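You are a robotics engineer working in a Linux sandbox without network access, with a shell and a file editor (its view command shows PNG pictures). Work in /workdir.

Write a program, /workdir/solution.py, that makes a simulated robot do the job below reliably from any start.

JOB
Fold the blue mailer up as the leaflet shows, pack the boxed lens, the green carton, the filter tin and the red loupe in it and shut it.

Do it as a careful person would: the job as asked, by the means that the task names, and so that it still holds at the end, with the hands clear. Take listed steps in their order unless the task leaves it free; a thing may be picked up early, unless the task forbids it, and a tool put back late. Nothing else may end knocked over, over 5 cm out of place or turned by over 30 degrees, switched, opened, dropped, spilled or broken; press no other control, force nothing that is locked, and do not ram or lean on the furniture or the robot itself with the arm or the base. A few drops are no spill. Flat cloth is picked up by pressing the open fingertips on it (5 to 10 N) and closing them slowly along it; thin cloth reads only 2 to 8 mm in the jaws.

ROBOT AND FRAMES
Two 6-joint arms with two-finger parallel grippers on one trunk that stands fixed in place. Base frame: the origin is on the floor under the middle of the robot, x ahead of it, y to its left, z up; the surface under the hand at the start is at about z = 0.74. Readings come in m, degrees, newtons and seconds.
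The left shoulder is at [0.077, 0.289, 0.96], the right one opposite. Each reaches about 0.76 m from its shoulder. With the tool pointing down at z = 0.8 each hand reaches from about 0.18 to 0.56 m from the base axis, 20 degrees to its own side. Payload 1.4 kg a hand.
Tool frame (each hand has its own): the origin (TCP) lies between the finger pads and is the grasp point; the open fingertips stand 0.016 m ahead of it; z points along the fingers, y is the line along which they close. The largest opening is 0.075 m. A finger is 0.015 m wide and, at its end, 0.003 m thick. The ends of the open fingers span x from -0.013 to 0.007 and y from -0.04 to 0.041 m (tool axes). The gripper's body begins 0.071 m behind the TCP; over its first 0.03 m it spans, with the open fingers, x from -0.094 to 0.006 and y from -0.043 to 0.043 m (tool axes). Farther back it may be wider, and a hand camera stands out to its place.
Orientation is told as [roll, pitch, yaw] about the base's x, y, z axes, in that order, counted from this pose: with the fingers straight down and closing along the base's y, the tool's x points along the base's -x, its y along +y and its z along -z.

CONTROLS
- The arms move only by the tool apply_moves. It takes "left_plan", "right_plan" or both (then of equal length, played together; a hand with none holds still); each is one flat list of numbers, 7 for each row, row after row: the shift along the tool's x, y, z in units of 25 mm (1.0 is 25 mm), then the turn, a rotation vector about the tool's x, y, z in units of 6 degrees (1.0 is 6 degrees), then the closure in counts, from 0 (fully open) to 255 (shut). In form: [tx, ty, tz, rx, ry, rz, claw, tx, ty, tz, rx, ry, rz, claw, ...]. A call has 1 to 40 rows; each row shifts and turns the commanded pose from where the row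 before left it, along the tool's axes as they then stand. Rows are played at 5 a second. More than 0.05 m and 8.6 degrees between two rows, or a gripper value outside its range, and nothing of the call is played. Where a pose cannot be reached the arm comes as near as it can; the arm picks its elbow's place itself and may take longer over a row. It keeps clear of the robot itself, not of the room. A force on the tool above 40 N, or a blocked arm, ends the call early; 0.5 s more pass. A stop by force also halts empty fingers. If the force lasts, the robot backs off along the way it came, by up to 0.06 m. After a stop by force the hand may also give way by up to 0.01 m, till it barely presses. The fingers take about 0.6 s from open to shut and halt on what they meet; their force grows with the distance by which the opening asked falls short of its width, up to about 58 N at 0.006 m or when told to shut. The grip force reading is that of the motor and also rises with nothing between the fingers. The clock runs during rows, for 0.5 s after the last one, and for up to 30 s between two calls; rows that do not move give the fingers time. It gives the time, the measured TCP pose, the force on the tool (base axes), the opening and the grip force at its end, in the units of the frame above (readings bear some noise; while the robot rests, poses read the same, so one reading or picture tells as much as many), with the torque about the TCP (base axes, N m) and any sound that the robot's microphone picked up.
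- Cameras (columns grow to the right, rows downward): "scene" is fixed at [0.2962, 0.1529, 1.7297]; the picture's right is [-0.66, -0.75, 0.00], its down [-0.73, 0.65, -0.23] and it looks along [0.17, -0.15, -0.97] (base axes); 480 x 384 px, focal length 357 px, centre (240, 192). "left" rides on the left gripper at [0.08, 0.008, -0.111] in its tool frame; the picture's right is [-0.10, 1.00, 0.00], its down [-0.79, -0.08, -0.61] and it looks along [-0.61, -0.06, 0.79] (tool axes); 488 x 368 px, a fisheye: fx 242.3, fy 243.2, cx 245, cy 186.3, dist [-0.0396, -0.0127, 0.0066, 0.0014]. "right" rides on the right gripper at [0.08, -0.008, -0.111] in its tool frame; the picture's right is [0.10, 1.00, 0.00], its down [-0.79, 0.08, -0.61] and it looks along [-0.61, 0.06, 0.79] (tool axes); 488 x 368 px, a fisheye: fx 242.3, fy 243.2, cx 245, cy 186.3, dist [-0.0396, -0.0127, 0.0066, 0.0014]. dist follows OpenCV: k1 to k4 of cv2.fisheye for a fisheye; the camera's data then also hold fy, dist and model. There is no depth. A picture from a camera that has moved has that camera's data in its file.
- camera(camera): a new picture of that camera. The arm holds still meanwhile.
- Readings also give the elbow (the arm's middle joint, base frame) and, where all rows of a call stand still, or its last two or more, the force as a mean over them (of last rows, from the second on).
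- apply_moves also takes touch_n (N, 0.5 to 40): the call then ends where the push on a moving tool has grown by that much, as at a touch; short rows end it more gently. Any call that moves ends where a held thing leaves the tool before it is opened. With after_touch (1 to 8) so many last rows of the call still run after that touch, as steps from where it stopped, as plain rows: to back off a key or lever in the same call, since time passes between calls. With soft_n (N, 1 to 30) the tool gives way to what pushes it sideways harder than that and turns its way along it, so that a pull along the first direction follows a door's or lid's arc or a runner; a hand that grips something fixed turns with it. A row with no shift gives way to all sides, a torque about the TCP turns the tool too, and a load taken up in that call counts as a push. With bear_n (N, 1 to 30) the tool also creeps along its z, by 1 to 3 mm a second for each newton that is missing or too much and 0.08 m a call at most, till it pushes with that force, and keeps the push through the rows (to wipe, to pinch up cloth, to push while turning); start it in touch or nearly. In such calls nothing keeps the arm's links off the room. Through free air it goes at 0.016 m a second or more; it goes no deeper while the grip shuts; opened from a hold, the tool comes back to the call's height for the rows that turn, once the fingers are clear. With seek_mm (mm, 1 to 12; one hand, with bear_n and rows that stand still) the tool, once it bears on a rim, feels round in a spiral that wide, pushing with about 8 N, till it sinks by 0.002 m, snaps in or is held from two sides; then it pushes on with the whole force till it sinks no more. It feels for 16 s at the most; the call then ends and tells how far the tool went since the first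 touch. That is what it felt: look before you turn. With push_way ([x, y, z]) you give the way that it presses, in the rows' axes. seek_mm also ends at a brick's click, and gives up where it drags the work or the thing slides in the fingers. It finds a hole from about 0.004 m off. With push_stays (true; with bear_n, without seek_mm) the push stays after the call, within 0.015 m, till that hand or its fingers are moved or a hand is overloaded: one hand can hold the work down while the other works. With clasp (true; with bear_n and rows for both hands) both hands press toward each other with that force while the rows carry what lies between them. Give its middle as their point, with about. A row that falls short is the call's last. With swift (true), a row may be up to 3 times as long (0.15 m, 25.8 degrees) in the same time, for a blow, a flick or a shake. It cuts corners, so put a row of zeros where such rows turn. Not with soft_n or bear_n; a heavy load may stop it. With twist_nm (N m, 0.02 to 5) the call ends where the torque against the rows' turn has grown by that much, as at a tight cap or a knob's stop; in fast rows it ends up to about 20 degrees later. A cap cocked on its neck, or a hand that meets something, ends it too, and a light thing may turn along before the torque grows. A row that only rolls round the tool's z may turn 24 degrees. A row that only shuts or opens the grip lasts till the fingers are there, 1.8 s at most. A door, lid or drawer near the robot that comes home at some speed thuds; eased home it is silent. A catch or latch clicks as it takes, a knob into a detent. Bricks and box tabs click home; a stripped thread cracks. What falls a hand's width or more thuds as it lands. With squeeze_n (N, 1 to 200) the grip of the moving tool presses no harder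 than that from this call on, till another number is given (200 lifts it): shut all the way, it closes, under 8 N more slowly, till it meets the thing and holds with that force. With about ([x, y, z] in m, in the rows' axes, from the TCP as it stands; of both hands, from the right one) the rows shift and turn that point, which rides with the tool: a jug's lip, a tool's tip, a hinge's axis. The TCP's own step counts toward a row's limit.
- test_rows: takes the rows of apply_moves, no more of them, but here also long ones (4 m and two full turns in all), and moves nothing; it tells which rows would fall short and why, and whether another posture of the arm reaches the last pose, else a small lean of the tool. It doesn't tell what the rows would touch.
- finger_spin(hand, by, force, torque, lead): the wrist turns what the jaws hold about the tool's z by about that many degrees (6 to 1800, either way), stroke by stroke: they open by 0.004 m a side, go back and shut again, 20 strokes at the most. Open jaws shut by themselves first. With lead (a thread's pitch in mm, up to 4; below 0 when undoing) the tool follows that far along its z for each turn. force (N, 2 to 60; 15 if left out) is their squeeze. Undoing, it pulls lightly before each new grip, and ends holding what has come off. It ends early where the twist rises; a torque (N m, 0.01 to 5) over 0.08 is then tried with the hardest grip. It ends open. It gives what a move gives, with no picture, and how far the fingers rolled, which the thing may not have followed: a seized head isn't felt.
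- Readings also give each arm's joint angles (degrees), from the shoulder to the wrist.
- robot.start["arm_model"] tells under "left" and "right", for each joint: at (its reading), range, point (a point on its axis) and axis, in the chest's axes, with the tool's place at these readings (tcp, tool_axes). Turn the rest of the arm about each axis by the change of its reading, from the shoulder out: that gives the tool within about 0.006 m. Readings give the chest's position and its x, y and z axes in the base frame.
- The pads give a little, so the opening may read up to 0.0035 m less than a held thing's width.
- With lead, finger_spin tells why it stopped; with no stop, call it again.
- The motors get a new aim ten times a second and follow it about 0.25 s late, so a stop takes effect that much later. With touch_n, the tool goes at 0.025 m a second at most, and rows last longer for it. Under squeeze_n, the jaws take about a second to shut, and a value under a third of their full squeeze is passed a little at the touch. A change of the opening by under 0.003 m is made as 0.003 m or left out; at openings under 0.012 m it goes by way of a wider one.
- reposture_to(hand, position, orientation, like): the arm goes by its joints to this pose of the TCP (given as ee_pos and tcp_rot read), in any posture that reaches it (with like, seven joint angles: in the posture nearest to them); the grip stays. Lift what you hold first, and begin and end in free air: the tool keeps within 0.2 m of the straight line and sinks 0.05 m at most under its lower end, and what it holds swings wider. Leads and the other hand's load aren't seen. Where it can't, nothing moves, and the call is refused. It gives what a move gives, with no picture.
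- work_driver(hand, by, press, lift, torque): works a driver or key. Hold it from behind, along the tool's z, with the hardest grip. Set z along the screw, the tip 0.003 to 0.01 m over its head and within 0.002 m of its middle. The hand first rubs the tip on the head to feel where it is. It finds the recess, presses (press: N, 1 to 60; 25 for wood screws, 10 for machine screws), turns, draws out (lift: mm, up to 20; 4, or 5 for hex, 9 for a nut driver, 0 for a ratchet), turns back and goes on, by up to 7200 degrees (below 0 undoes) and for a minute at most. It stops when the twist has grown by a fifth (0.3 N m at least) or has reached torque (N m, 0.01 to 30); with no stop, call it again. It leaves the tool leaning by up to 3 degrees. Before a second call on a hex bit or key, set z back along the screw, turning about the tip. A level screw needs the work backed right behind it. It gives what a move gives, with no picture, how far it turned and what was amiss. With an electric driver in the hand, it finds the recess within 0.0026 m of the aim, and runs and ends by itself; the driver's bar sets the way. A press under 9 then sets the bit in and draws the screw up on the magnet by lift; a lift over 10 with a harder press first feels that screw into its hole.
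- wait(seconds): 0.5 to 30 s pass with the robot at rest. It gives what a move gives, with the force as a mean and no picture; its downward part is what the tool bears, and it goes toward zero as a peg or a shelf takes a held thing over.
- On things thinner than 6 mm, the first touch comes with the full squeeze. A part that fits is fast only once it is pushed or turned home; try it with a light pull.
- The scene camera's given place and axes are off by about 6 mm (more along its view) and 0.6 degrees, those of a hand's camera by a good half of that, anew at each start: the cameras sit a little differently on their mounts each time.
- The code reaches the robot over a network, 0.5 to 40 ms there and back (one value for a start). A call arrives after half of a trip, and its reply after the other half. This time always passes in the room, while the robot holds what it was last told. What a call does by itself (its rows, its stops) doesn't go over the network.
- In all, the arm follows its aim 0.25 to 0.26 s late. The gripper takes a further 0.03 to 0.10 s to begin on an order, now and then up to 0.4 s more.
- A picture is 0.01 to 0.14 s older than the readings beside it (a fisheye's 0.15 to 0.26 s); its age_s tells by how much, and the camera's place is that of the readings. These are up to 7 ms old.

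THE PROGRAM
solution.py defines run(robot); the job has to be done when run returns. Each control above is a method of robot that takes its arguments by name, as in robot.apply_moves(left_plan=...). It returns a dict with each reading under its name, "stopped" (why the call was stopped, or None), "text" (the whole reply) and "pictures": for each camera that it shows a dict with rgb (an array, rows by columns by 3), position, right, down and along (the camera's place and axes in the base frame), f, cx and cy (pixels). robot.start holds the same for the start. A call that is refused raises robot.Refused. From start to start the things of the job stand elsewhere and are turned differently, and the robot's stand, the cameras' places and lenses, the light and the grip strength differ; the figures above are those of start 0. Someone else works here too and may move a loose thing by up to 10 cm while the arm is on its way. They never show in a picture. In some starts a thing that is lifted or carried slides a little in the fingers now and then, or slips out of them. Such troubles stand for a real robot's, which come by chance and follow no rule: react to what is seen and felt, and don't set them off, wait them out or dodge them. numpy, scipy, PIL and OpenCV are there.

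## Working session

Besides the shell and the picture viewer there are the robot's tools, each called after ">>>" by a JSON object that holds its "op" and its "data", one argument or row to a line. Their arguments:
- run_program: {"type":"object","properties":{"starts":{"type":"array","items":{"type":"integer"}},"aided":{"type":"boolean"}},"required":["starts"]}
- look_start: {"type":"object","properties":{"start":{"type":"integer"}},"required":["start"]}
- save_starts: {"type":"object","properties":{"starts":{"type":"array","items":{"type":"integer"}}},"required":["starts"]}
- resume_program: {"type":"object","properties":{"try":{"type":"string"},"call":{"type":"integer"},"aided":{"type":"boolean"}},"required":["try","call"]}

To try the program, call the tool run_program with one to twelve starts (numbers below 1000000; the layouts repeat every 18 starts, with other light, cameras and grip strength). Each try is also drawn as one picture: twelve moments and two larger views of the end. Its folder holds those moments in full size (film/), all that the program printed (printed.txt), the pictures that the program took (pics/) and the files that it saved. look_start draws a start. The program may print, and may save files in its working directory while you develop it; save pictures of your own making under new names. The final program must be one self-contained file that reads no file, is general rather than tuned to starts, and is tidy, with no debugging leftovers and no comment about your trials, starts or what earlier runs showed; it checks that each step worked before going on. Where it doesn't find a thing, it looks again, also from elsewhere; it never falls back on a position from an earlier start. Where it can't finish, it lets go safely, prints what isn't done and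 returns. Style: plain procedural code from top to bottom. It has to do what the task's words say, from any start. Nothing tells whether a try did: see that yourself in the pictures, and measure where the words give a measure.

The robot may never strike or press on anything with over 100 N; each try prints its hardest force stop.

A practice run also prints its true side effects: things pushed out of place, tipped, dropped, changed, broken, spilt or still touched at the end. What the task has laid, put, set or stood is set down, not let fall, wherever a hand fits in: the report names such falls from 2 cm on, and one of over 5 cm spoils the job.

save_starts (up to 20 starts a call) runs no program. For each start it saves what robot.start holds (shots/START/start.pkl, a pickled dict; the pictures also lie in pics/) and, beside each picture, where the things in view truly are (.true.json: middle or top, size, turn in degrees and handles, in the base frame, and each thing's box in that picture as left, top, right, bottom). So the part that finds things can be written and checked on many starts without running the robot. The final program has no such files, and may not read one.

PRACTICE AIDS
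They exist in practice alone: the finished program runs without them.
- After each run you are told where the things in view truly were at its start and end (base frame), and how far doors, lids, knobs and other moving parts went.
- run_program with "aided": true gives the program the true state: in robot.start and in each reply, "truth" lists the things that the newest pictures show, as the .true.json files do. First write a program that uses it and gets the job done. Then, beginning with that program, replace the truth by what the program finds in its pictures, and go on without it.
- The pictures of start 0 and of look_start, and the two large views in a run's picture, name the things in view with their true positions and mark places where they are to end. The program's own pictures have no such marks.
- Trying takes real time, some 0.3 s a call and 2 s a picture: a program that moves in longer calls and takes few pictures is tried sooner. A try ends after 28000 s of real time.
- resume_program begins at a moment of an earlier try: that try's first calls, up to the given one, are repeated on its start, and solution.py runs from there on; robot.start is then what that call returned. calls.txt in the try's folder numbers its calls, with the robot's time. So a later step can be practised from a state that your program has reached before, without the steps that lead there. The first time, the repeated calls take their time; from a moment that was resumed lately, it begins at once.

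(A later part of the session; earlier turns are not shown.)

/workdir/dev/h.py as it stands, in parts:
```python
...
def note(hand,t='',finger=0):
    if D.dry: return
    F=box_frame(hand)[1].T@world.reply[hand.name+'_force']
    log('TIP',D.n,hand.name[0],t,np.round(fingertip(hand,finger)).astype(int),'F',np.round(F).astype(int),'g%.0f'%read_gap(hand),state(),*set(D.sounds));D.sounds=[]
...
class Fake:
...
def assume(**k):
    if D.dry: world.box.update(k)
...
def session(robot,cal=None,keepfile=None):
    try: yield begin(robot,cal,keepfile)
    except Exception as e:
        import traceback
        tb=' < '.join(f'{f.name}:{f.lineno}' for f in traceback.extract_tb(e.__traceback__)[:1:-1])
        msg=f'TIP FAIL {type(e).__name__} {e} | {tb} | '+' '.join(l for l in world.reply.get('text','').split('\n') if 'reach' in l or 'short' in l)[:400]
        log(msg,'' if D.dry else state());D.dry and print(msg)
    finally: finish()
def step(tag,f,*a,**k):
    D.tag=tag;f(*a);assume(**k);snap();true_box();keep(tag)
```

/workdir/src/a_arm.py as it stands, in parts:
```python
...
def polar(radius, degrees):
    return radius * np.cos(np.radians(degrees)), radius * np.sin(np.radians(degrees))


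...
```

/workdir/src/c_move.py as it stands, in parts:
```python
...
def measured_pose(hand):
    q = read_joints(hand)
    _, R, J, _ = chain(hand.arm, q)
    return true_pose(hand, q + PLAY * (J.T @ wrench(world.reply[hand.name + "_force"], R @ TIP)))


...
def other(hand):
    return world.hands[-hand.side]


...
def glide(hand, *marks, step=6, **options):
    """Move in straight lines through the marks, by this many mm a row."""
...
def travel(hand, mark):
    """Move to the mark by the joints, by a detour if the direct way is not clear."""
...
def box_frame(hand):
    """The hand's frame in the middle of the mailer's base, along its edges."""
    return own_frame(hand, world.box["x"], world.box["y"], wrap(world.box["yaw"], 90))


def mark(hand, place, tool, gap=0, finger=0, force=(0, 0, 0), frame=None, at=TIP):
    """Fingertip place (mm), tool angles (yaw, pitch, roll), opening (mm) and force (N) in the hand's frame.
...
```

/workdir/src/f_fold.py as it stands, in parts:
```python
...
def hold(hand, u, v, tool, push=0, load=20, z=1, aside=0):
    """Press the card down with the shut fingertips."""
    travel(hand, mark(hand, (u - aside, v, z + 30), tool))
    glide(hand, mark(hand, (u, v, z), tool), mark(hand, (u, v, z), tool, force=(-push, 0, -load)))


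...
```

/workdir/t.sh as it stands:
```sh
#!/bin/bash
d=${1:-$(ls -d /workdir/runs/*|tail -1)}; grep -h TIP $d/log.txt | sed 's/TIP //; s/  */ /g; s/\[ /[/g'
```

```bash
cd /workdir; cat > solution.py <<'E'
exec(open('/workdir/dev/h.py').read())
def press(hand):
    def palm(z,gap,f): return mark(hand,(96,16,z),(0,45,0),gap,1,(0,0,-f),at=PALM)
    for a in [(50,42,1),(42,38,2),(33,32,2),(26,24,2),(22,17,2),(5,17,5),(3,17,15),(3,17,24),(3,17,32),(3,22,32),(3,14,32),(3,0,32),(3,16,32),(3,0,32),(8,13,0),(10,30,0),(50,30,0)]:
        glide(hand,*[palm(*a)]*2)
        p,R=measured_pose(hand);o,A=box_frame(hand)
        note(hand,(a,round(np.degrees(np.arccos(-R[2,2]))),np.round(A.T@(p+R@PALM-o)*1e3).astype(int).tolist(),round(((p+R@[.088,0,-.119])[2]-.74)*1e3)),1)
def run(robot):
  with session(robot,keepfile=('053','roll')) as (L,R):
    step('press',press,L)
if __name__=='__main__': run(Fake(4))
E
cd /tmp && python3 /workdir/solution.py
```

```text
  near ('press', 'l', 'innerL') (-11, array([81, 16, 16]))
  near ('press', 'l', 'fearL') (-7, array([96, 16,  3]))
```

>>> {"op": "resume_program", "data": {
  "try": "053_start4",
  "call": 171,
  "aided": true
}}

```text
start 4: the program ran to its end; ended at 456 s after 22 calls; force stops 0; side effects: mailer left side is still touched; mailer left inner is still touched; picture: runs/054_start4/film.png
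truly, at the start (base frame, m): blue mailer middle [0.368, 0.029, 0.741], turned -2.0 degrees; boxed lens middle [0.557, 0.261, 0.753], turned -4.0 degrees; blue mailer inside top [0.368, 0.033, 0.743], turned -2.0 degrees; green carton middle [0.381, 0.359, 0.751], turned -169.0 degrees; filter tin middle [0.271, -0.317, 0.75], turned -48.0 degrees; red loupe middle [0.526, -0.381, 0.754], turned -46.0 degrees; blue mailer lid middle [0.374, 0.204, 0.741], turned to -0.0 degrees (shut 90.0, open 0.0); blue mailer back wall middle [0.371, 0.117, 0.741], turned to -0.0 degrees (shut 90.0, open 0.0); blue mailer left lid wing middle [0.271, 0.209, 0.741], turned to 0.0 degrees (shut 90.0, open 0.0); blue mailer front wall middle [0.364, -0.058, 0.741], turned to 0.0 degrees (shut 90.0, open 0.0); blue mailer left back ear middle [0.255, 0.12, 0.741], turned to 0.0 degrees (shut 90.0, open 0.0); blue mailer tuck flap middle [0.377, 0.286, 0.741], turned to -0.0 degrees (shut 90.0, open 0.0); blue mailer right lid wing middle [0.478, 0.201, 0.741], turned to 0.0 degrees (shut 90.0, open 0.0); blue mailer right back ear middle [0.487, 0.111, 0.741], turned to 0.0 degrees (shut 90.0, open 0.0); blue mailer right front ear middle [0.48, -0.062, 0.741], turned to -0.0 degrees (shut 90.0, open 0.0); blue mailer left front ear middle [0.248, -0.053, 0.741], turned to -0.0 degrees (shut 90.0, open 0.0)
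truly, at the end (base frame, m): blue mailer middle [0.387, 0.003, 0.742], turned -89.0 degrees; boxed lens middle [0.557, 0.261, 0.753], turned -4.0 degrees; green carton middle [0.381, 0.36, 0.751], turned -169.0 degrees; filter tin middle [0.271, -0.317, 0.75], turned -48.0 degrees; red loupe middle [0.526, -0.381, 0.754], turned -46.0 degrees; blue mailer left wall top middle [0.386, 0.097, 0.804], turned to 39.8 degrees (shut 90.0, open 0.0); blue mailer left inner wall middle [0.387, 0.075, 0.786], turned to 98.7 degrees (shut 90.0, open 0.0); blue mailer left outer wall middle [0.386, 0.098, 0.772], turned to 86.4 degrees (shut 90.0, open 0.0); blue mailer left back ear middle [0.423, 0.093, 0.774], turned to 88.8 degrees (shut 90.0, open 0.0); blue mailer left front ear middle [0.35, 0.092, 0.774], turned to 88.8 degrees (shut 90.0, open 0.0); blue mailer front wall middle [0.324, 0.002, 0.771], turned to 82.5 degrees (shut 90.0, open 0.0); blue mailer back wall middle [0.45, 0.003, 0.771], turned to 82.7 degrees (shut 90.0, open 0.0); blue mailer right front ear middle [0.351, -0.09, 0.772], turned to 84.4 degrees (shut 90.0, open 0.0); blue mailer right back ear middle [0.425, -0.089, 0.772], turned to 85.8 degrees (shut 90.0, open 0.0); blue mailer left lid wing middle [0.46, 0.106, 0.859], turned to 0.9 degrees (shut 90.0, open 0.0); blue mailer right outer wall middle [0.388, -0.12, 0.742], turned to 0.9 degrees (shut 90.0, open 0.0)
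truly, parts that move: blue mailer lid turns from 90 (shut) to 0 (open) degrees: -0 at the start, -0 to 0.1 on the way, 0.1 at the end; blue mailer back wall turns from 90 (shut) to 0 (open) degrees: -0 at the start, -0 to 83.7 on the way, 82.7 at the end; blue mailer left lid wing turns from 90 (shut) to 0 (open) degrees: 0 at the start, 0 to 0.9 on the way, 0.9 at the end; blue mailer front wall turns from 90 (shut) to 0 (open) degrees: 0 at the start, 0 to 83 on the way, 82.5 at the end; blue mailer left back ear turns from 90 (shut) to 0 (open) degrees: 0 at the start, 0 to 90 on the way, 88.8 at the end; blue mailer tuck flap turns from 90 (shut) to 0 (open) degrees: -0 at the start, -0 to -0 on the way, -0 at the end; blue mailer right lid wing turns from 90 (shut) to 0 (open) degrees: 0 at the start, 0 to 0.9 on the way, 0.9 at the end; blue mailer right back ear turns from 90 (shut) to 0 (open) degrees: 0 at the start, 0 to 86.1 on the way, 85.8 at the end
```

```bash
cd /workdir; ./t.sh
```

```text
173 l ((50, 42, 1), 46, [77, -43, 107], 82) [99 19 50] F [2 -1 2] g42 front=81 back=79 tuck=85 fearR=85 bearR=86 fearL=89 bearL=89 outerL=86 topL=12 innerL=107 X=390 yaw=-90
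174 l ((42, 38, 2), 46, [78, -42, 100], 75) [99 19 43] F [0 1 2] g40 innerL=116
175 l ((33, 32, 2), 46, [81, -44, 90], 65) [97 18 32] F [-1 0 2] g32 outerL=90 topL=16 innerL=127
177 l ((26, 24, 2), 46, [85, -44, 87], 61) [98 18 29] F [3 -4 6] g24 topL=29 innerL=125
178 l ((22, 17, 2), 46, [86, -43, 85], 59) [97 19 29] F [2 -3 7] g18 topL=38
179 l ((5, 17, 5), 48, [88, -39, 71], 42) [98 25 16] F [2 -2 11] g18 back=81 topL=45 innerL=123
181 l ((3, 17, 15), 48, [87, -38, 68], 40) [97 25 13] F [2 -3 21] g17 topL=49 innerL=121
183 l ((3, 17, 24), 48, [91, -39, 64], 35) [102 24 8] F [0 0 26] g17 topL=54 innerL=117
184 l ((3, 17, 32), 48, [92, -39, 63], 35) [103 24 8] F [0 -1 26] g17 topL=56 innerL=115
185 l ((3, 22, 32), 48, [87, -40, 63], 34) [101 24 8] F [2 -1 26] g22 topL=67 innerL=100
186 l ((3, 14, 32), 49, [91, -38, 66], 36) [100 27 12] F [0 2 25] g12 front=82 back=82 topL=70 innerL=107
187 l ((3, 0, 32), 48, [94, -38, 66], 37) [99 27 11] F [-3 0 24] g9 innerL=111
188 l ((3, 16, 32), 48, [90, -39, 62], 33) [101 25 8] F [2 -2 27] g17 topL=74 innerL=97
189 l ((3, 0, 32), 49, [93, -37, 66], 36) [99 28 12] F [-4 3 24] g9 topL=70 innerL=110
190 l ((8, 13, 0), 45, [88, -43, 68], 43) [95 19 10] F [0 -1 -1] g13 topL=57 innerL=118 X=388
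191 l ((10, 30, 0), 45, [81, -45, 69], 45) [96 16 10] F [0 0 0] g30 topL=49 innerL=109
192 l ((50, 30, 0), 43, [84, -50, 105], 83) [99 10 45] F [0 -1 -2] g28 outerL=88 topL=41 innerL=102 Y=3
== keep press call 193 innerL=100
```

```bash
cd /workdir
cat > solution.py <<'E'
exec(open('/workdir/dev/h.py').read())
def right_walls(hand):
    t=(0,0,50)
    travel(hand,mark(hand,(165,125,120),t))
    glide(hand,mark(hand,(116,125,120),t),mark(hand,(116,57,120),t),mark(hand,(116,95,120),t),mark(hand,(165,95,120),t),step=8)
    t=(50,42,0);assume(back=84)
    travel(hand,mark(hand,(75,-100,90),t))
    glide(hand,mark(hand,(70,-95,40),t),mark(hand,(70,-62,40),t,force=(0,2,0)),mark(hand,(70,-90,40),t),mark(hand,(80,-95,90),t),step=8);note(hand,'front');assume(front=82)
def crack2(hand, hinge, length, v=0):
    def pad(r, z, push=0, lift=0):
        return mark(hand, (hinge + r, v, z), (0, 0, 12), 57, 1, (-push, 0, lift))
    travel(hand, pad(length + 9, 90))
    glide(hand, pad(length + 9, 15), step=20)
    path = [pad(length + 9, 0), pad(length + 5, 0, 0, -2)] + [pad(length - 2, 0, push, -2) for push in (3, 5, 8, 13)]
    for angle, push, lift in ((7, 13, 1.4), (13, 13, 2), (20, 12, 1.4), (28, 8, 0)):
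        r, z = polar(length - 2, angle)
        path.append(pad(r, z + 2, push, lift))
    glide(hand, *path, step=4)
    note(hand, 'crack', 1)
    glide(hand, pad(r + 3, z, 2), pad(length + 25, z + 5), step=8);note(hand,'rest',1)
def pad(hand,u,z,roll,gap,force=(0,0,0)): return mark(hand,(u,-8,z),(0,45-roll*0.4,roll),gap,1,force)
def s1(hand):
    hold(other(hand), 25, 0, (82, 42, -10), push=5)
    right_walls(hand)
    crack2(hand,155,60)
    glide(hand,pad(hand,235,25,42,75),pad(hand,230,2,42,75),pad(hand,203,3,42,75),step=8);note(hand,'under',1)
    for r,a,f in [(108,12,1),(106,25,2),(100,38,2),(90,52,2),(80,66,3),(76,80,3),(76,88,4)]:
        c,s=polar(1,a);glide(hand,pad(hand,93+r*c+2*s,r*s,42,75,(-f*s,0,f*c)));note(hand,(r,a),1)
def s2(hand):
    for a in [(94,75,42,75,(-7,0,-2)),(92,75,42,75,(-10,0,-3)),(90,74,42,75,(-12,0,-5)),(84,70,42,75,(-8,0,-9)),(79,63,42,75,(-4,0,-11)),(79,63,42,75,(-3,0,-14)),(92,66,42,75),(130,50,42,75)]:
        glide(hand,*[pad(hand,*a)]*2);note(hand,a[:2]+a[4:],1)
def run(robot):
  with session(robot,keepfile=('042','earsR')) as (L,R):
    step('s1',s1,L)
    step('s2',s2,L)
if __name__=='__main__': run(Fake(4))
E
cd /tmp && python3 /workdir/solution.py
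```

```text
  near ('s1', 'l', 'wingL') (-6, array([116,  95, 120]))
  near ('s1', 'l', 'front') (2, array([ 70, -69,  40]))
  near ('s2', 'l', 'tuck') (3, array([51, -8, 88]))
```

>>> {"op": "resume_program", "data": {
  "try": "042_start4",
  "call": 131,
  "aided": true
}}

```text
start 4: the program ran to its end; ended at 406 s after 29 calls; force stops 0; side effects: mailer is still touched; picture: runs/055_start4/film.png
truly, at the start (base frame, m): blue mailer middle [0.368, 0.029, 0.741], turned -2.0 degrees; boxed lens middle [0.557, 0.261, 0.753], turned -4.0 degrees; blue mailer inside top [0.368, 0.033, 0.743], turned -2.0 degrees; green carton middle [0.381, 0.359, 0.751], turned -169.0 degrees; filter tin middle [0.271, -0.317, 0.75], turned -48.0 degrees; red loupe middle [0.526, -0.381, 0.754], turned -46.0 degrees; blue mailer lid middle [0.374, 0.204, 0.741], turned to -0.0 degrees (shut 90.0, open 0.0); blue mailer back wall middle [0.371, 0.117, 0.741], turned to -0.0 degrees (shut 90.0, open 0.0); blue mailer left lid wing middle [0.271, 0.209, 0.741], turned to 0.0 degrees (shut 90.0, open 0.0); blue mailer front wall middle [0.364, -0.058, 0.741], turned to 0.0 degrees (shut 90.0, open 0.0); blue mailer left back ear middle [0.255, 0.12, 0.741], turned to 0.0 degrees (shut 90.0, open 0.0); blue mailer tuck flap middle [0.377, 0.286, 0.741], turned to -0.0 degrees (shut 90.0, open 0.0); blue mailer right lid wing middle [0.478, 0.201, 0.741], turned to 0.0 degrees (shut 90.0, open 0.0); blue mailer right back ear middle [0.487, 0.111, 0.741], turned to 0.0 degrees (shut 90.0, open 0.0); blue mailer right front ear middle [0.48, -0.062, 0.741], turned to -0.0 degrees (shut 90.0, open 0.0); blue mailer left front ear middle [0.248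, -0.053, 0.741], turned to -0.0 degrees (shut 90.0, open 0.0)
truly, at the end (base frame, m): blue mailer middle [0.39, 0.001, 0.741], turned -90.0 degrees; boxed lens middle [0.557, 0.261, 0.753], turned -4.0 degrees; blue mailer inside top [0.394, 0.001, 0.743], turned -90.0 degrees; green carton middle [0.381, 0.36, 0.751], turned -169.0 degrees; filter tin middle [0.271, -0.317, 0.75], turned -48.0 degrees; red loupe middle [0.526, -0.381, 0.754], turned -46.0 degrees; blue mailer left front ear middle [0.35, 0.102, 0.772], turned to 64.6 degrees (shut 90.0, open 0.0); blue mailer front wall middle [0.327, 0.001, 0.77], turned to 81.9 degrees (shut 90.0, open 0.0); blue mailer right front ear middle [0.353, -0.091, 0.773], turned to 84.6 degrees (shut 90.0, open 0.0); blue mailer right back ear middle [0.426, -0.091, 0.772], turned to 86.1 degrees (shut 90.0, open 0.0); blue mailer back wall middle [0.452, 0.001, 0.77], turned to 83.5 degrees (shut 90.0, open 0.0); blue mailer left back ear middle [0.426, 0.093, 0.772], turned to 85.7 degrees (shut 90.0, open 0.0); blue mailer left outer wall middle [0.39, 0.124, 0.742], turned to 0.2 degrees (shut 90.0, open 0.0); blue mailer left lid wing middle [0.462, 0.105, 0.857], turned to 0.9 degrees (shut 90.0, open 0.0); blue mailer right outer wall middle [0.39, -0.121, 0.742], turned to 0.2 degrees (shut 90.0, open 0.0); blue mailer left wall top middle [0.39, 0.156, 0.742], turned to 2.4 degrees (shut 90.0, open 0.0)
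truly, parts that move: blue mailer lid turns from 90 (shut) to 0 (open) degrees: -0 at the start, -0 to 0.1 on the way, 0.1 at the end; blue mailer back wall turns from 90 (shut) to 0 (open) degrees: -0 at the start, -0 to 83.7 on the way, 83.5 at the end; blue mailer left lid wing turns from 90 (shut) to 0 (open) degrees: 0 at the start, 0 to 0.9 on the way, 0.9 at the end; blue mailer front wall turns from 90 (shut) to 0 (open) degrees: 0 at the start, 0 to 91.4 on the way, 81.9 at the end; blue mailer left back ear turns from 90 (shut) to 0 (open) degrees: 0 at the start, 0 to 85.7 on the way, 85.7 at the end; blue mailer tuck flap turns from 90 (shut) to 0 (open) degrees: -0 at the start, -0 to 85.3 on the way, 85.3 at the end; blue mailer right lid wing turns from 90 (shut) to 0 (open) degrees: 0 at the start, 0 to 0.9 on the way, 0.9 at the end; blue mailer right back ear turns from 90 (shut) to 0 (open) degrees: 0 at the start, 0 to 86.1 on the way, 86.1 at the end
```

```bash
cd /workdir; ./t.sh
```

```text
138 l front [80 -94 90] F [0 0 -1] g0 front=82 back=84 tuck=85 fearR=85 bearR=86 fearL=83 bearL=86 X=390 yaw=-90
141 l crack [203 -1 33] F [7 0 2] g58 topL=17 innerL=15
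142 l rest [237 0 33] F [1 2 0] g57 topL=2 innerL=1
143 l under [213 -7 2] F [4 -1 4] g75 
144 l (108, 12) [212 -7 18] F [4 -1 -2] g75 outerL=3 topL=6 innerL=4
145 l (106, 25) [185 -2 53] F [0 0 0] g75 outerL=0 topL=2 innerL=1
146 l (100, 38) [165 -4 70] F [-1 0 -1] g75 
147 l (90, 52) [141 -7 78] F [1 -1 -1] g75 
148 l (80, 66) [116 -7 82] F [0 -2 -1] g75 
149 l (76, 80) [96 -5 83] F [0 -1 0] g75 
150 l (76, 88) [83 -10 84] F [-1 0 -1] g75 
== keep s1 call 151 
152 l (94, 75, (-7, 0, -2)) [74 -17 81] F [0 0 1] g75 
153 l (92, 75, (-10, 0, -3)) [65 -22 80] F [0 -1 0] g75 
154 l (90, 74, (-12, 0, -5)) [61 -27 74] F [0 -1 0] g75 
155 l (84, 70, (-8, 0, -9)) [78 -31 52] F [1 1 1] g75 
156 l (79, 63, (-4, 0, -11)) [82 -23 46] F [1 0 7] g74 front=91 fearL=75
157 l (79, 63, (-3, 0, -14)) [83 -22 46] F [0 -1 12] g74 
158 l (92, 66) [95 -15 62] F [0 0 0] g75 front=82 fearL=65
159 l (130, 50) [130 -9 50] F [1 -1 0] g75 
== keep s2 call 160 
```

```bash
cd /workdir; cat solution.py; cat t.sh; ls runs | tail -5
```

```text
exec(open('/workdir/dev/h.py').read())
def right_walls(hand):
    t=(0,0,50)
    travel(hand,mark(hand,(165,125,120),t))
    glide(hand,mark(hand,(116,125,120),t),mark(hand,(116,57,120),t),mark(hand,(116,95,120),t),mark(hand,(165,95,120),t),step=8)
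    t=(50,42,0);assume(back=84)
    travel(hand,mark(hand,(75,-100,90),t))
    glide(hand,mark(hand,(70,-95,40),t),mark(hand,(70,-62,40),t,force=(0,2,0)),mark(hand,(70,-90,40),t),mark(hand,(80,-95,90),t),step=8);note(hand,'front');assume(front=82)
def crack2(hand, hinge, length, v=0):
    def pad(r, z, push=0, lift=0):
        return mark(hand, (hinge + r, v, z), (0, 0, 12), 57, 1, (-push, 0, lift))
    travel(hand, pad(length + 9, 90))
    glide(hand, pad(length + 9, 15), step=20)
    path = [pad(length + 9, 0), pad(length + 5, 0, 0, -2)] + [pad(length - 2, 0, push, -2) for push in (3, 5, 8, 13)]
    for angle, push, lift in ((7, 13, 1.4), (13, 13, 2), (20, 12, 1.4), (28, 8, 0)):
        r, z = polar(length - 2, angle)
        path.append(pad(r, z + 2, push, lift))
    glide(hand, *path, step=4)
    note(hand, 'crack', 1)
    glide(hand, pad(r + 3, z, 2), pad(length + 25, z + 5), step=8);note(hand,'rest',1)
def pad(hand,u,z,roll,gap,force=(0,0,0)): return mark(hand,(u,-8,z),(0,45-roll*0.4,roll),gap,1,force)
def s1(hand):
    hold(other(hand), 25, 0, (82, 42, -10), push=5)
    right_walls(hand)
    crack2(hand,155,60)
    glide(hand,pad(hand,235,25,42,75),pad(hand,230,2,42,75),pad(hand,203,3,42,75),step=8);note(hand,'under',1)
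    for r,a,f in [(108,12,1),(106,25,2),(100,38,2),(90,52,2),(80,66,3),(76,80,3),(76,88,4)]:
        c,s=polar(1,a);glide(hand,pad(hand,93+r*c+2*s,r*s,42,75,(-f*s,0,f*c)));note(hand,(r,a),1)
def s2(hand):
    for a in [(94,75,42,75,(-7,0,-2)),(92,75,42,75,(-10,0,-3)),(90,74,42,75,(-12,0,-5)),(84,70,42,75,(-8,0,-9)),(79,63,42,75,(-4,0,-11)),(79,63,42,75,(-3,0,-14)),(92,66,42,75),(130,50,42,75)]:
        glide(hand,*[pad(hand,*a)]*2);note(hand,a[:2]+a[4:],1)
def run(robot):
  with session(robot,keepfile=('042','earsR')) as (L,R):
    step('s1',s1,L)
    step('s2',s2,L)
if __name__=='__main__': run(Fake(4))
#!/bin/bash
d=${1:-$(ls -d /workdir/runs/*|tail -1)}; grep -h TIP $d/log.txt | sed 's/TIP //; s/  */ /g; s/\[ /[/g'
051_start4
052_start4
053_start4
054_start4
055_start4
```

```bash
cd /workdir; cat src/c_move.py; cat dev/h.py
```

```text
# ---------------------------------------------------------------- moving

FRICTION_BAND = np.array([0.25, 0.75, 0.55, 0.45, 0.45, 0.35])   # degrees that a joint trails its command
PLAY = np.array([0, 0, 0, 0.6, 0.6, 0.6])                        # degrees per N m that the readings miss
GIVE = np.degrees(1 / np.array([75, 75, 75, 11, 11, 10])) + PLAY  # degrees per N m in all
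MOST_LEAD = 0.108                                                # a command farther ahead counts as blocked
TIP = np.array([0.004, 0, 0.0135])                               # the shut fingertips in the tool frame
PALM = np.array([0.006, 0, -0.071])                               # the palm's edge on the camera's side
OPEN = 75


def read_pose(hand):
    turn = Rotation.from_euler("xyz", world.reply[hand.name + "_tcp_rot"], degrees=True)
    return np.array(world.reply[hand.name + "_ee_pos"]), turn.as_matrix() @ DOWN


def read_joints(hand):
    return solve(hand.arm, *read_pose(hand), np.array(world.reply[hand.name + "_joint angles"])[JOINTS])[0]


def read_gap(hand):
    return world.reply[hand.name + "_gripper_width"] * 1000


def wrench(force, lever):
    return np.r_[force, np.cross(lever, force)]


def measured_pose(hand):
    q = read_joints(hand)
    _, R, J, _ = chain(hand.arm, q)
    return true_pose(hand, q + PLAY * (J.T @ wrench(world.reply[hand.name + "_force"], R @ TIP)))


def take_over(hand):
    """Go on from where the readings say that the hand is."""
    hand.sent, hand.q = read_pose(hand), read_joints(hand)
    hand.aim, hand.force, hand.trail = true_pose(hand, hand.q), np.zeros(6), np.zeros(6)


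def make_hand(name, side):
    arm = read_arm(world.robot.start, name)
    hand = SimpleNamespace(name=name, side=side, arm=arm, true=bent_arm(arm, np.zeros(60)), load=None)
    hand.gap = read_gap(hand) / 1000
    take_over(hand)
    return hand


def other(hand):
    return world.hands[-hand.side]


def lead(hand, q, force):
    """How far the joint commands have to lie ahead for the hand to press with this force and torque."""
    J = chain(hand.arm, q)[2]
    ahead = GIVE * (J.T @ force)
    return ahead * MOST_LEAD / max(np.linalg.norm(J[:3] @ np.radians(ahead)), MOST_LEAD)


def send(hand, path, **options):
    """Play a path of true TCP poses, each with an opening and the force that the tips are to press with."""
    rows, sources = [], []
    for index, (p, R, gap, force) in enumerate(path):
        q, miss = true_solve(hand, p, R, hand.q)
        if miss > 0.004:
            break
        hand.trail = np.clip(hand.trail + (q - hand.q) / 0.15, -1, 1)
        hand.q, hand.aim, hand.gap, hand.force = q, (p, R), gap, force
        q = q + lead(hand, q, force) + FRICTION_BAND * hand.trail
        first, last = hand.sent, chain(hand.arm, np.clip(q, *(hand.arm.range + [0.5, -0.5]).T))[:2]
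        count = steps(first, last, 0.045, 8)
        for k in range(1, count + 1):
            (p0, R0), hand.sent = hand.sent, between(first, last, k / count)
            rows.append([*(R0.T @ (hand.sent[0] - p0) / 0.025), *(np.degrees(rotvec(R0.T @ hand.sent[1])) / 6),
                         np.clip(255 * (1 - gap * 1000 / OPEN), 0, 255)])
            sources.append(index)
    for k in range(0, len(rows), 40):
        plan = [float(value) for row in rows[k:k + 40] for value in row]
        world.reply = world.robot.apply_moves(**{hand.name + "_plan": plan}, **options)
        why = world.reply["stopped"] or "out of reach" in world.reply["text"] and "out of reach"
        if why:
            take_over(hand)
            row = re.search(r"row (\d+).*held thing left", why)
            if row and not hand.load:      # card that gives way between the fingers reads as a thing that left them
                return send(hand, path[sources[min(k + int(row[1]) - 1, len(rows) - 1)]:], **options)
            raise Trouble(f"the {hand.name} arm was stopped: {why}")
    if miss > 0.004:
        raise Trouble(f"a pose is out of the {hand.name} arm's reach")


def glide(hand, *marks, step=6, **options):
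    """Move in straight lines through the marks, by this many mm a row."""
    path, last = [], (*hand.aim, hand.gap, hand.force)
    for mark in marks:
        count = max(steps(last, mark, step / 1000, 5), int(np.linalg.norm(mark[3] - last[3]) / 3) + 1)
        for share in np.arange(1, count + 1) / count:
            path.append((*between(last, mark, share), *(a + (b - a) * share for a, b in zip(last[2:], mark[2:]))))
        last = mark
    send(hand, path, **options)


def obstacles(hand):
    """What the hand has to keep clear of: the other arm, and points on the card."""
    partner = other(hand)
    return arm_balls(partner, partner.q, partner.gap), cKDTree(card_points(world.box)) if world.box else None


def clearance(hand, q, gap, around):
    """The least distance of the arm from the other arm, the trunk, the table, the leaflet and the card."""
    balls = arm_balls(hand, q, gap)
    gaps = [ball_gap(balls, around[0]) - 0.01, trunk_gap(balls), (balls[:, 2] - balls[:, 3]).min() - TABLE - 0.03,
            world.far + 0.03 - (balls[:, 0] + balls[:, 3] - 0.25 * (balls[:, 2] - TABLE)).max()]
    if around[1]:
        gaps.append((around[1].query(balls[:, :3])[0] - balls[:, 3]).min())
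    return min(gaps)


def joint_line(a, b):
    return np.linspace(a, b, int(np.abs((b - a) / [3, 3, 3, 5, 5, 7]).max()) + 2)[1:]


def travel(hand, mark):
    """Move to the mark by the joints, by a detour if the direct way is not clear."""
    goal, miss = true_solve(hand, *mark[:2])
    if miss > 0.002:
        raise Trouble(f"a pose is out of the {hand.name} arm's reach")
    around, gap = obstacles(hand), max(hand.gap, mark[2])
    ends = [(q, clearance(hand, q, gap, around) - 0.003) for q in (hand.q, goal)]
    detours = np.random.default_rng(0).normal(size=(400, 6)) * np.linspace(0, 32, 400)[:, None]
    for k, detour in enumerate(detours):
        via = np.clip(hand.q + (goal - hand.q) * (0.5, 0.2, 0.8)[k % 3] + detour, *(hand.arm.range + [5, -5]).T)
        path = np.vstack([joint_line(hand.q, via), joint_line(via, goal)])
        if all(clearance(hand, q, gap, around) > min(0.025, *(room + np.abs(q - end).max() / 1500 for end, room in ends))
               for q in path):
            return send(hand, [(*true_pose(hand, q), *mark[2:]) for q in path[:-1]] + [mark])
    raise Trouble(f"no clear way for the {hand.name} arm")


def tool_axes(yaw, pitch, roll):
    return rot(Z, yaw) @ rot(Y, roll) @ rot(X, pitch) @ np.array([[0, -1, 0], [-1, 0, 0], [0, 0, -1]])


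def own_frame(hand, x=0.0, y=0.0, heading=0.0):
    """A hand's frame on the table: u to its own side, v away from the robot, z up."""
    return np.array([x, y, TABLE]), rot(Z, heading) @ np.c_[hand.side * Y, X, Z]


def box_frame(hand):
    """The hand's frame in the middle of the mailer's base, along its edges."""
    return own_frame(hand, world.box["x"], world.box["y"], wrap(world.box["yaw"], 90))


def mark(hand, place, tool, gap=0, finger=0, force=(0, 0, 0), frame=None, at=TIP):
    """Fingertip place (mm), tool angles (yaw, pitch, roll), opening (mm) and force (N) in the hand's frame.

    At no yaw the fingers' fins point along v and they close along u. Pitch leans the hand toward the robot,
    roll to its own side. The place is that of the outer fingertip (finger 1), the inner one (-1) or their middle.
    """
    origin, axes = frame or box_frame(hand)
    R = tool_axes(*tool)
    p = np.array(place) / 1000 - R @ (TIP - Y * finger * gap / 2000)
    R = axes @ R @ np.diag([1, -hand.side, 1])
    return origin + axes @ p, R, gap / 1000, wrench(axes @ force, R @ at)


def fingertip(hand, finger=0, frame=None):
    """Where the fingertip is, in mm in the hand's frame."""
    origin, axes = frame or box_frame(hand)
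    p, R = measured_pose(hand)
    return axes.T @ (p + R @ (TIP + Y * hand.side * finger * read_gap(hand) / 2000) - origin) * 1000


def shifted(hand, shift=(0, 0, 0), gap=None):
    """The hand's present aim, shifted by these mm in its frame and with no force."""
    gap = hand.gap if gap is None else gap / 1000
    return hand.aim[0] + box_frame(hand)[1] @ shift / 1000, hand.aim[1], gap, np.zeros(6)


def rest(hand):
    travel(hand, mark(hand, (330, 300, 170), (0, 10, 10), hand.gap * 1000, frame=own_frame(hand)))


# dev harness: exec()s the parts of src/ into this namespace
import glob,pickle,json,sys,os,copy
sys.path.insert(0,'/workdir/dev')
for _f in sorted(glob.glob('/workdir/src/[a-y]_*.py')): exec(compile(open(_f).read(),_f,'exec'))
import model as _m
np.set_printoptions(suppress=True,linewidth=200,precision=3)
D=SimpleNamespace(dry=False,n=0,truth={},pics=[],sounds=[],warn={},tag='')
def log(*a):
    if D.dry: return
    with open('log.txt','a') as f: print(*a,file=f)
class Spy:
    def __init__(s,r):
        s.r=r;s.start=r.start;s.Refused=getattr(r,'Refused',KeyError);s.eat(r.start)
    def eat(s,r):
        for t in r.get('truth',[]): D.truth[t['name'].replace('blue mailer ','')]=t
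        for k in ('sound','sounds','heard'):
            if r.get(k): D.sounds.append(str(r[k]))
        D.sounds+=[l for l in r.get('text','').split('\n') if 'click' in l or 'thud' in l]
    def __getattr__(s,n):
        def f(**k):
            r=getattr(s.r,n)(**k);D.n+=1;s.eat(r)
            if n=='camera' and not D.dry: D.pics.append(dict(n=D.n,tag=D.tag,cam=k['camera'],pic=r['pictures'][k['camera']],truth=r.get('truth'),reply={a:b for a,b in world.reply.items() if a!='pictures'},box=dict(world.box)))
            return r
        return f
def true_angles(): return {n:D.truth[w]['now'] for n,w in _m.TRUE.items() if w in D.truth}
def true_box():
    if D.dry: return
    m=D.truth['blue mailer'];world.box.update(x=m['centre'][0],y=m['centre'][1],yaw=m['yaw'],**true_angles())
def state():
    m=D.truth['blue mailer'];a=true_angles();old=getattr(D,'shown',{});a.update(X=m['centre'][0]*1000,Y=m['centre'][1]*1000,yaw=m['yaw'],tilt=m['tilt'])
    ch={k:v for k,v in a.items() if abs(v-old.get(k,0))>=1.5};D.shown={**old,**ch}
    return ' '.join(f'{k}={v:.0f}' for k,v in ch.items())
def note(hand,t='',finger=0):
    if D.dry: return
    F=box_frame(hand)[1].T@world.reply[hand.name+'_force']
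    log('TIP',D.n,hand.name[0],t,np.round(fingertip(hand,finger)).astype(int),'F',np.round(F).astype(int),'g%.0f'%read_gap(hand),state(),*set(D.sounds));D.sounds=[]
def snap(*cams):
    for c in cams or ('scene',): world.robot.camera(camera=c)
def keep(name):
    if D.dry: return
    log('TIP == keep',name,'call',D.n,state())
    pickle.dump(dict(w={k:v for k,v in vars(world).items() if k not in('robot','reply')},n=D.n,truth=D.truth),open(f'keep_{name}.pkl','wb'))
def old_cal(hand,B):
    hand.true=SimpleNamespace(at=B['at']-B['off'],range=B['rng'],points=B['pt'],axes=B['ax'],tcp=B['tcp'],R=B['R'],sag=B['sag'],mount_turn=B['mR'],mount_shift=B['mt']);take_over(hand)
def begin(robot,cal=None,keepfile=None):
    world.robot=Spy(robot);world.reply=robot.start;world.box={};world.far=0.6
    if keepfile:
        k=pickle.load(open(glob.glob(f'/workdir/runs/{keepfile[0]}*/keep_{keepfile[1]}.pkl')[0],'rb'));vars(world).update(k['w']);D.n=k['n'];D.truth={**k['truth'],**D.truth}
        for h in world.hands.values(): vars(h).setdefault('load',None);h.force=h.force if len(h.force)==6 else wrench(h.force,h.aim[1]@TIP)
        if D.dry: D.truth=k['truth'];robot.sync()
        else: world.reply=world.robot.wait(seconds=0.5)
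    else:
        world.hands={1:make_hand('left',1),-1:make_hand('right',-1)}
        if cal:
            B=pickle.load(open(f'/workdir/dev/{cal}.pkl','rb'))
            for h in world.hands.values(): old_cal(h,B[h.name])
    dry,D.dry=D.dry,False;true_box();D.dry=dry
    return world.hands[1],world.hands[-1]
def finish():
    if not D.dry: pickle.dump(D.pics,open('pics.pkl','wb'))
    for k,v in D.warn.items(): print('  near',k,v)
def panel_points():
    if not hasattr(D,'pp'):
        D.pp={}
        for n,v in _m.PAN.items():
            P=np.array(v[3],np.float32);g=np.mgrid[P[:,0].min():P[:,0].max()+1:6,P[:,1].min():P[:,1].max()+1:6].reshape(2,-1).T
            e=np.vstack([np.linspace(a,b,int(np.linalg.norm(a-b)/4)+2) for a,b in zip(P,np.roll(P,1,0))])
            g=np.vstack([e]+[p for p in g if cv2.pointPolygonTest(P,tuple(map(float,p)),False)>0]);D.pp[n]=np.c_[g/1000,np.zeros(len(g))]
    F=_m.frames(world.box);R=rot(Z,world.box['yaw']);t=np.array([world.box['x'],world.box['y'],.7415])
    return {n:(P@F[n][0].T+F[n][1])@R.T+t for n,P in D.pp.items()}
_send=send
def send(hand,path,**k):
    if D.dry:
        from scipy.spatial import cKDTree
        o=other(hand);O=arm_balls(o,o.q,o.gap);q=hand.q;PP=panel_points();names=sum([[n]*len(P) for n,P in PP.items()],[]);T=cKDTree(np.vstack(list(PP.values())))
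        for p,R,gap,F in path:
            q,e=true_solve(hand,p,R,q);B=arm_balls(hand,q,gap);C=B[np.r_[2:11,13:len(B)]];d,i=T.query(C[:,:3]);d-=C[:,3]
            at=np.round(box_frame(hand)[1].T@(p+R@TIP-box_frame(hand)[0])*1000).astype(int)
            for key,v,lim in [('other',ball_gap(B,O)*1e3,20),('trunk',min(trunk_gap(B),trunk_gap(arm_balls(hand,q+lead(hand,q,F),gap)))*1e3,12),('cmdother',ball_gap(arm_balls(hand,q+lead(hand,q,F),gap),arm_balls(o,o.q+lead(o,o.q,o.force),o.gap))*1e3,10),('joint',joint_margin(hand.arm,q),4),('miss',-e*1e3,-1),('table',(C[:,2]-C[:,3]).min()*1e3-740,3),(names[i[d.argmin()]],d.min()*1e3,4)]:
                kk=(D.tag,hand.name[0],key)
                if v<lim and v<D.warn.get(kk,(1e9,))[0]: D.warn[kk]=(round(v),at)
    return _send(hand,path,**k)
class Fake:
    def __init__(s,n):
        s.start=pickle.load(open(f'/workdir/shots/{n}/start.pkl','rb'));s.r=dict(s.start,text='',stopped=None);D.dry=True
        s.start['truth']=json.load(open(f'/workdir/shots/{n}/pics/000_scene.true.json'))['things']
    def sync(s):
        for h in world.hands.values():
            p,R=chain(h.arm,h.q)[:2]
            s.r.update({h.name+'_ee_pos':p,h.name+'_tcp_rot':Rotation.from_matrix(R@DOWN).as_euler('xyz',degrees=True),h.name+'_gripper_width':max(h.gap,0.002),h.name+'_joint angles':np.insert(h.q,2,0)})
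        world.reply=s.r
    def apply_moves(s,**k): s.sync();return s.r
    def camera(s,camera): return dict(s.r,pictures={camera:None})
    def wait(s,seconds): return s.r
def assume(**k):
    if D.dry: world.box.update(k)
def record(f):
    """run f in a dry run; returns the balls of every row"""
    global send
    out=[];s0=send
    def s1(hand,path,**k):
        q=hand.q
        for p,R,gap,F in path: q=true_solve(hand,p,R,q)[0];out.append(arm_balls(hand,q,gap))
        return _send(hand,path,**k)
    send=s1
    try: f()
    finally: send=s0
    return out
def best_hold(hand,path,cands,n=6,gap=0):
    from scipy.spatial import cKDTree
    P=np.vstack(path[::2]);res=[];PP=np.vstack(list(panel_points().values()));T=cKDTree(PP[PP[:,2]>.748])
    for place,tool in cands:
        m=mark(hand,place,tool,gap);q,e=true_solve(hand,*m[:2])
        if e>1e-3: continue
        B=arm_balls(hand,q,gap/1000);g=[ball_gap(B,P)*1e3-10,(T.query(B[:,:3])[0]-B[:,3]).min()*1e3+5,min(trunk_gap(B),trunk_gap(arm_balls(hand,q+lead(hand,q,wrench(-20*Z,m[1]@TIP)),gap/1000)))*1e3+3,joint_margin(hand.arm,q)*2,((B[:,2]-B[:,3])[np.r_[2:11,13:len(B)]].min()-.74)*1e3+20]
        res.append((round(min(g)),place,tool,np.round(g)))
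    for r in sorted(res,key=lambda r:-r[0])[:n]: print(*r)
from contextlib import contextmanager
@contextmanager
def session(robot,cal=None,keepfile=None):
    try: yield begin(robot,cal,keepfile)
    except Exception as e:
        import traceback
        tb=' < '.join(f'{f.name}:{f.lineno}' for f in traceback.extract_tb(e.__traceback__)[:1:-1])
        msg=f'TIP FAIL {type(e).__name__} {e} | {tb} | '+' '.join(l for l in world.reply.get('text','').split('\n') if 'reach' in l or 'short' in l)[:400]
        log(msg,'' if D.dry else state());D.dry and print(msg)
    finally: finish()
def step(tag,f,*a,**k):
    D.tag=tag;f(*a);assume(**k);snap();true_box();keep(tag)
```

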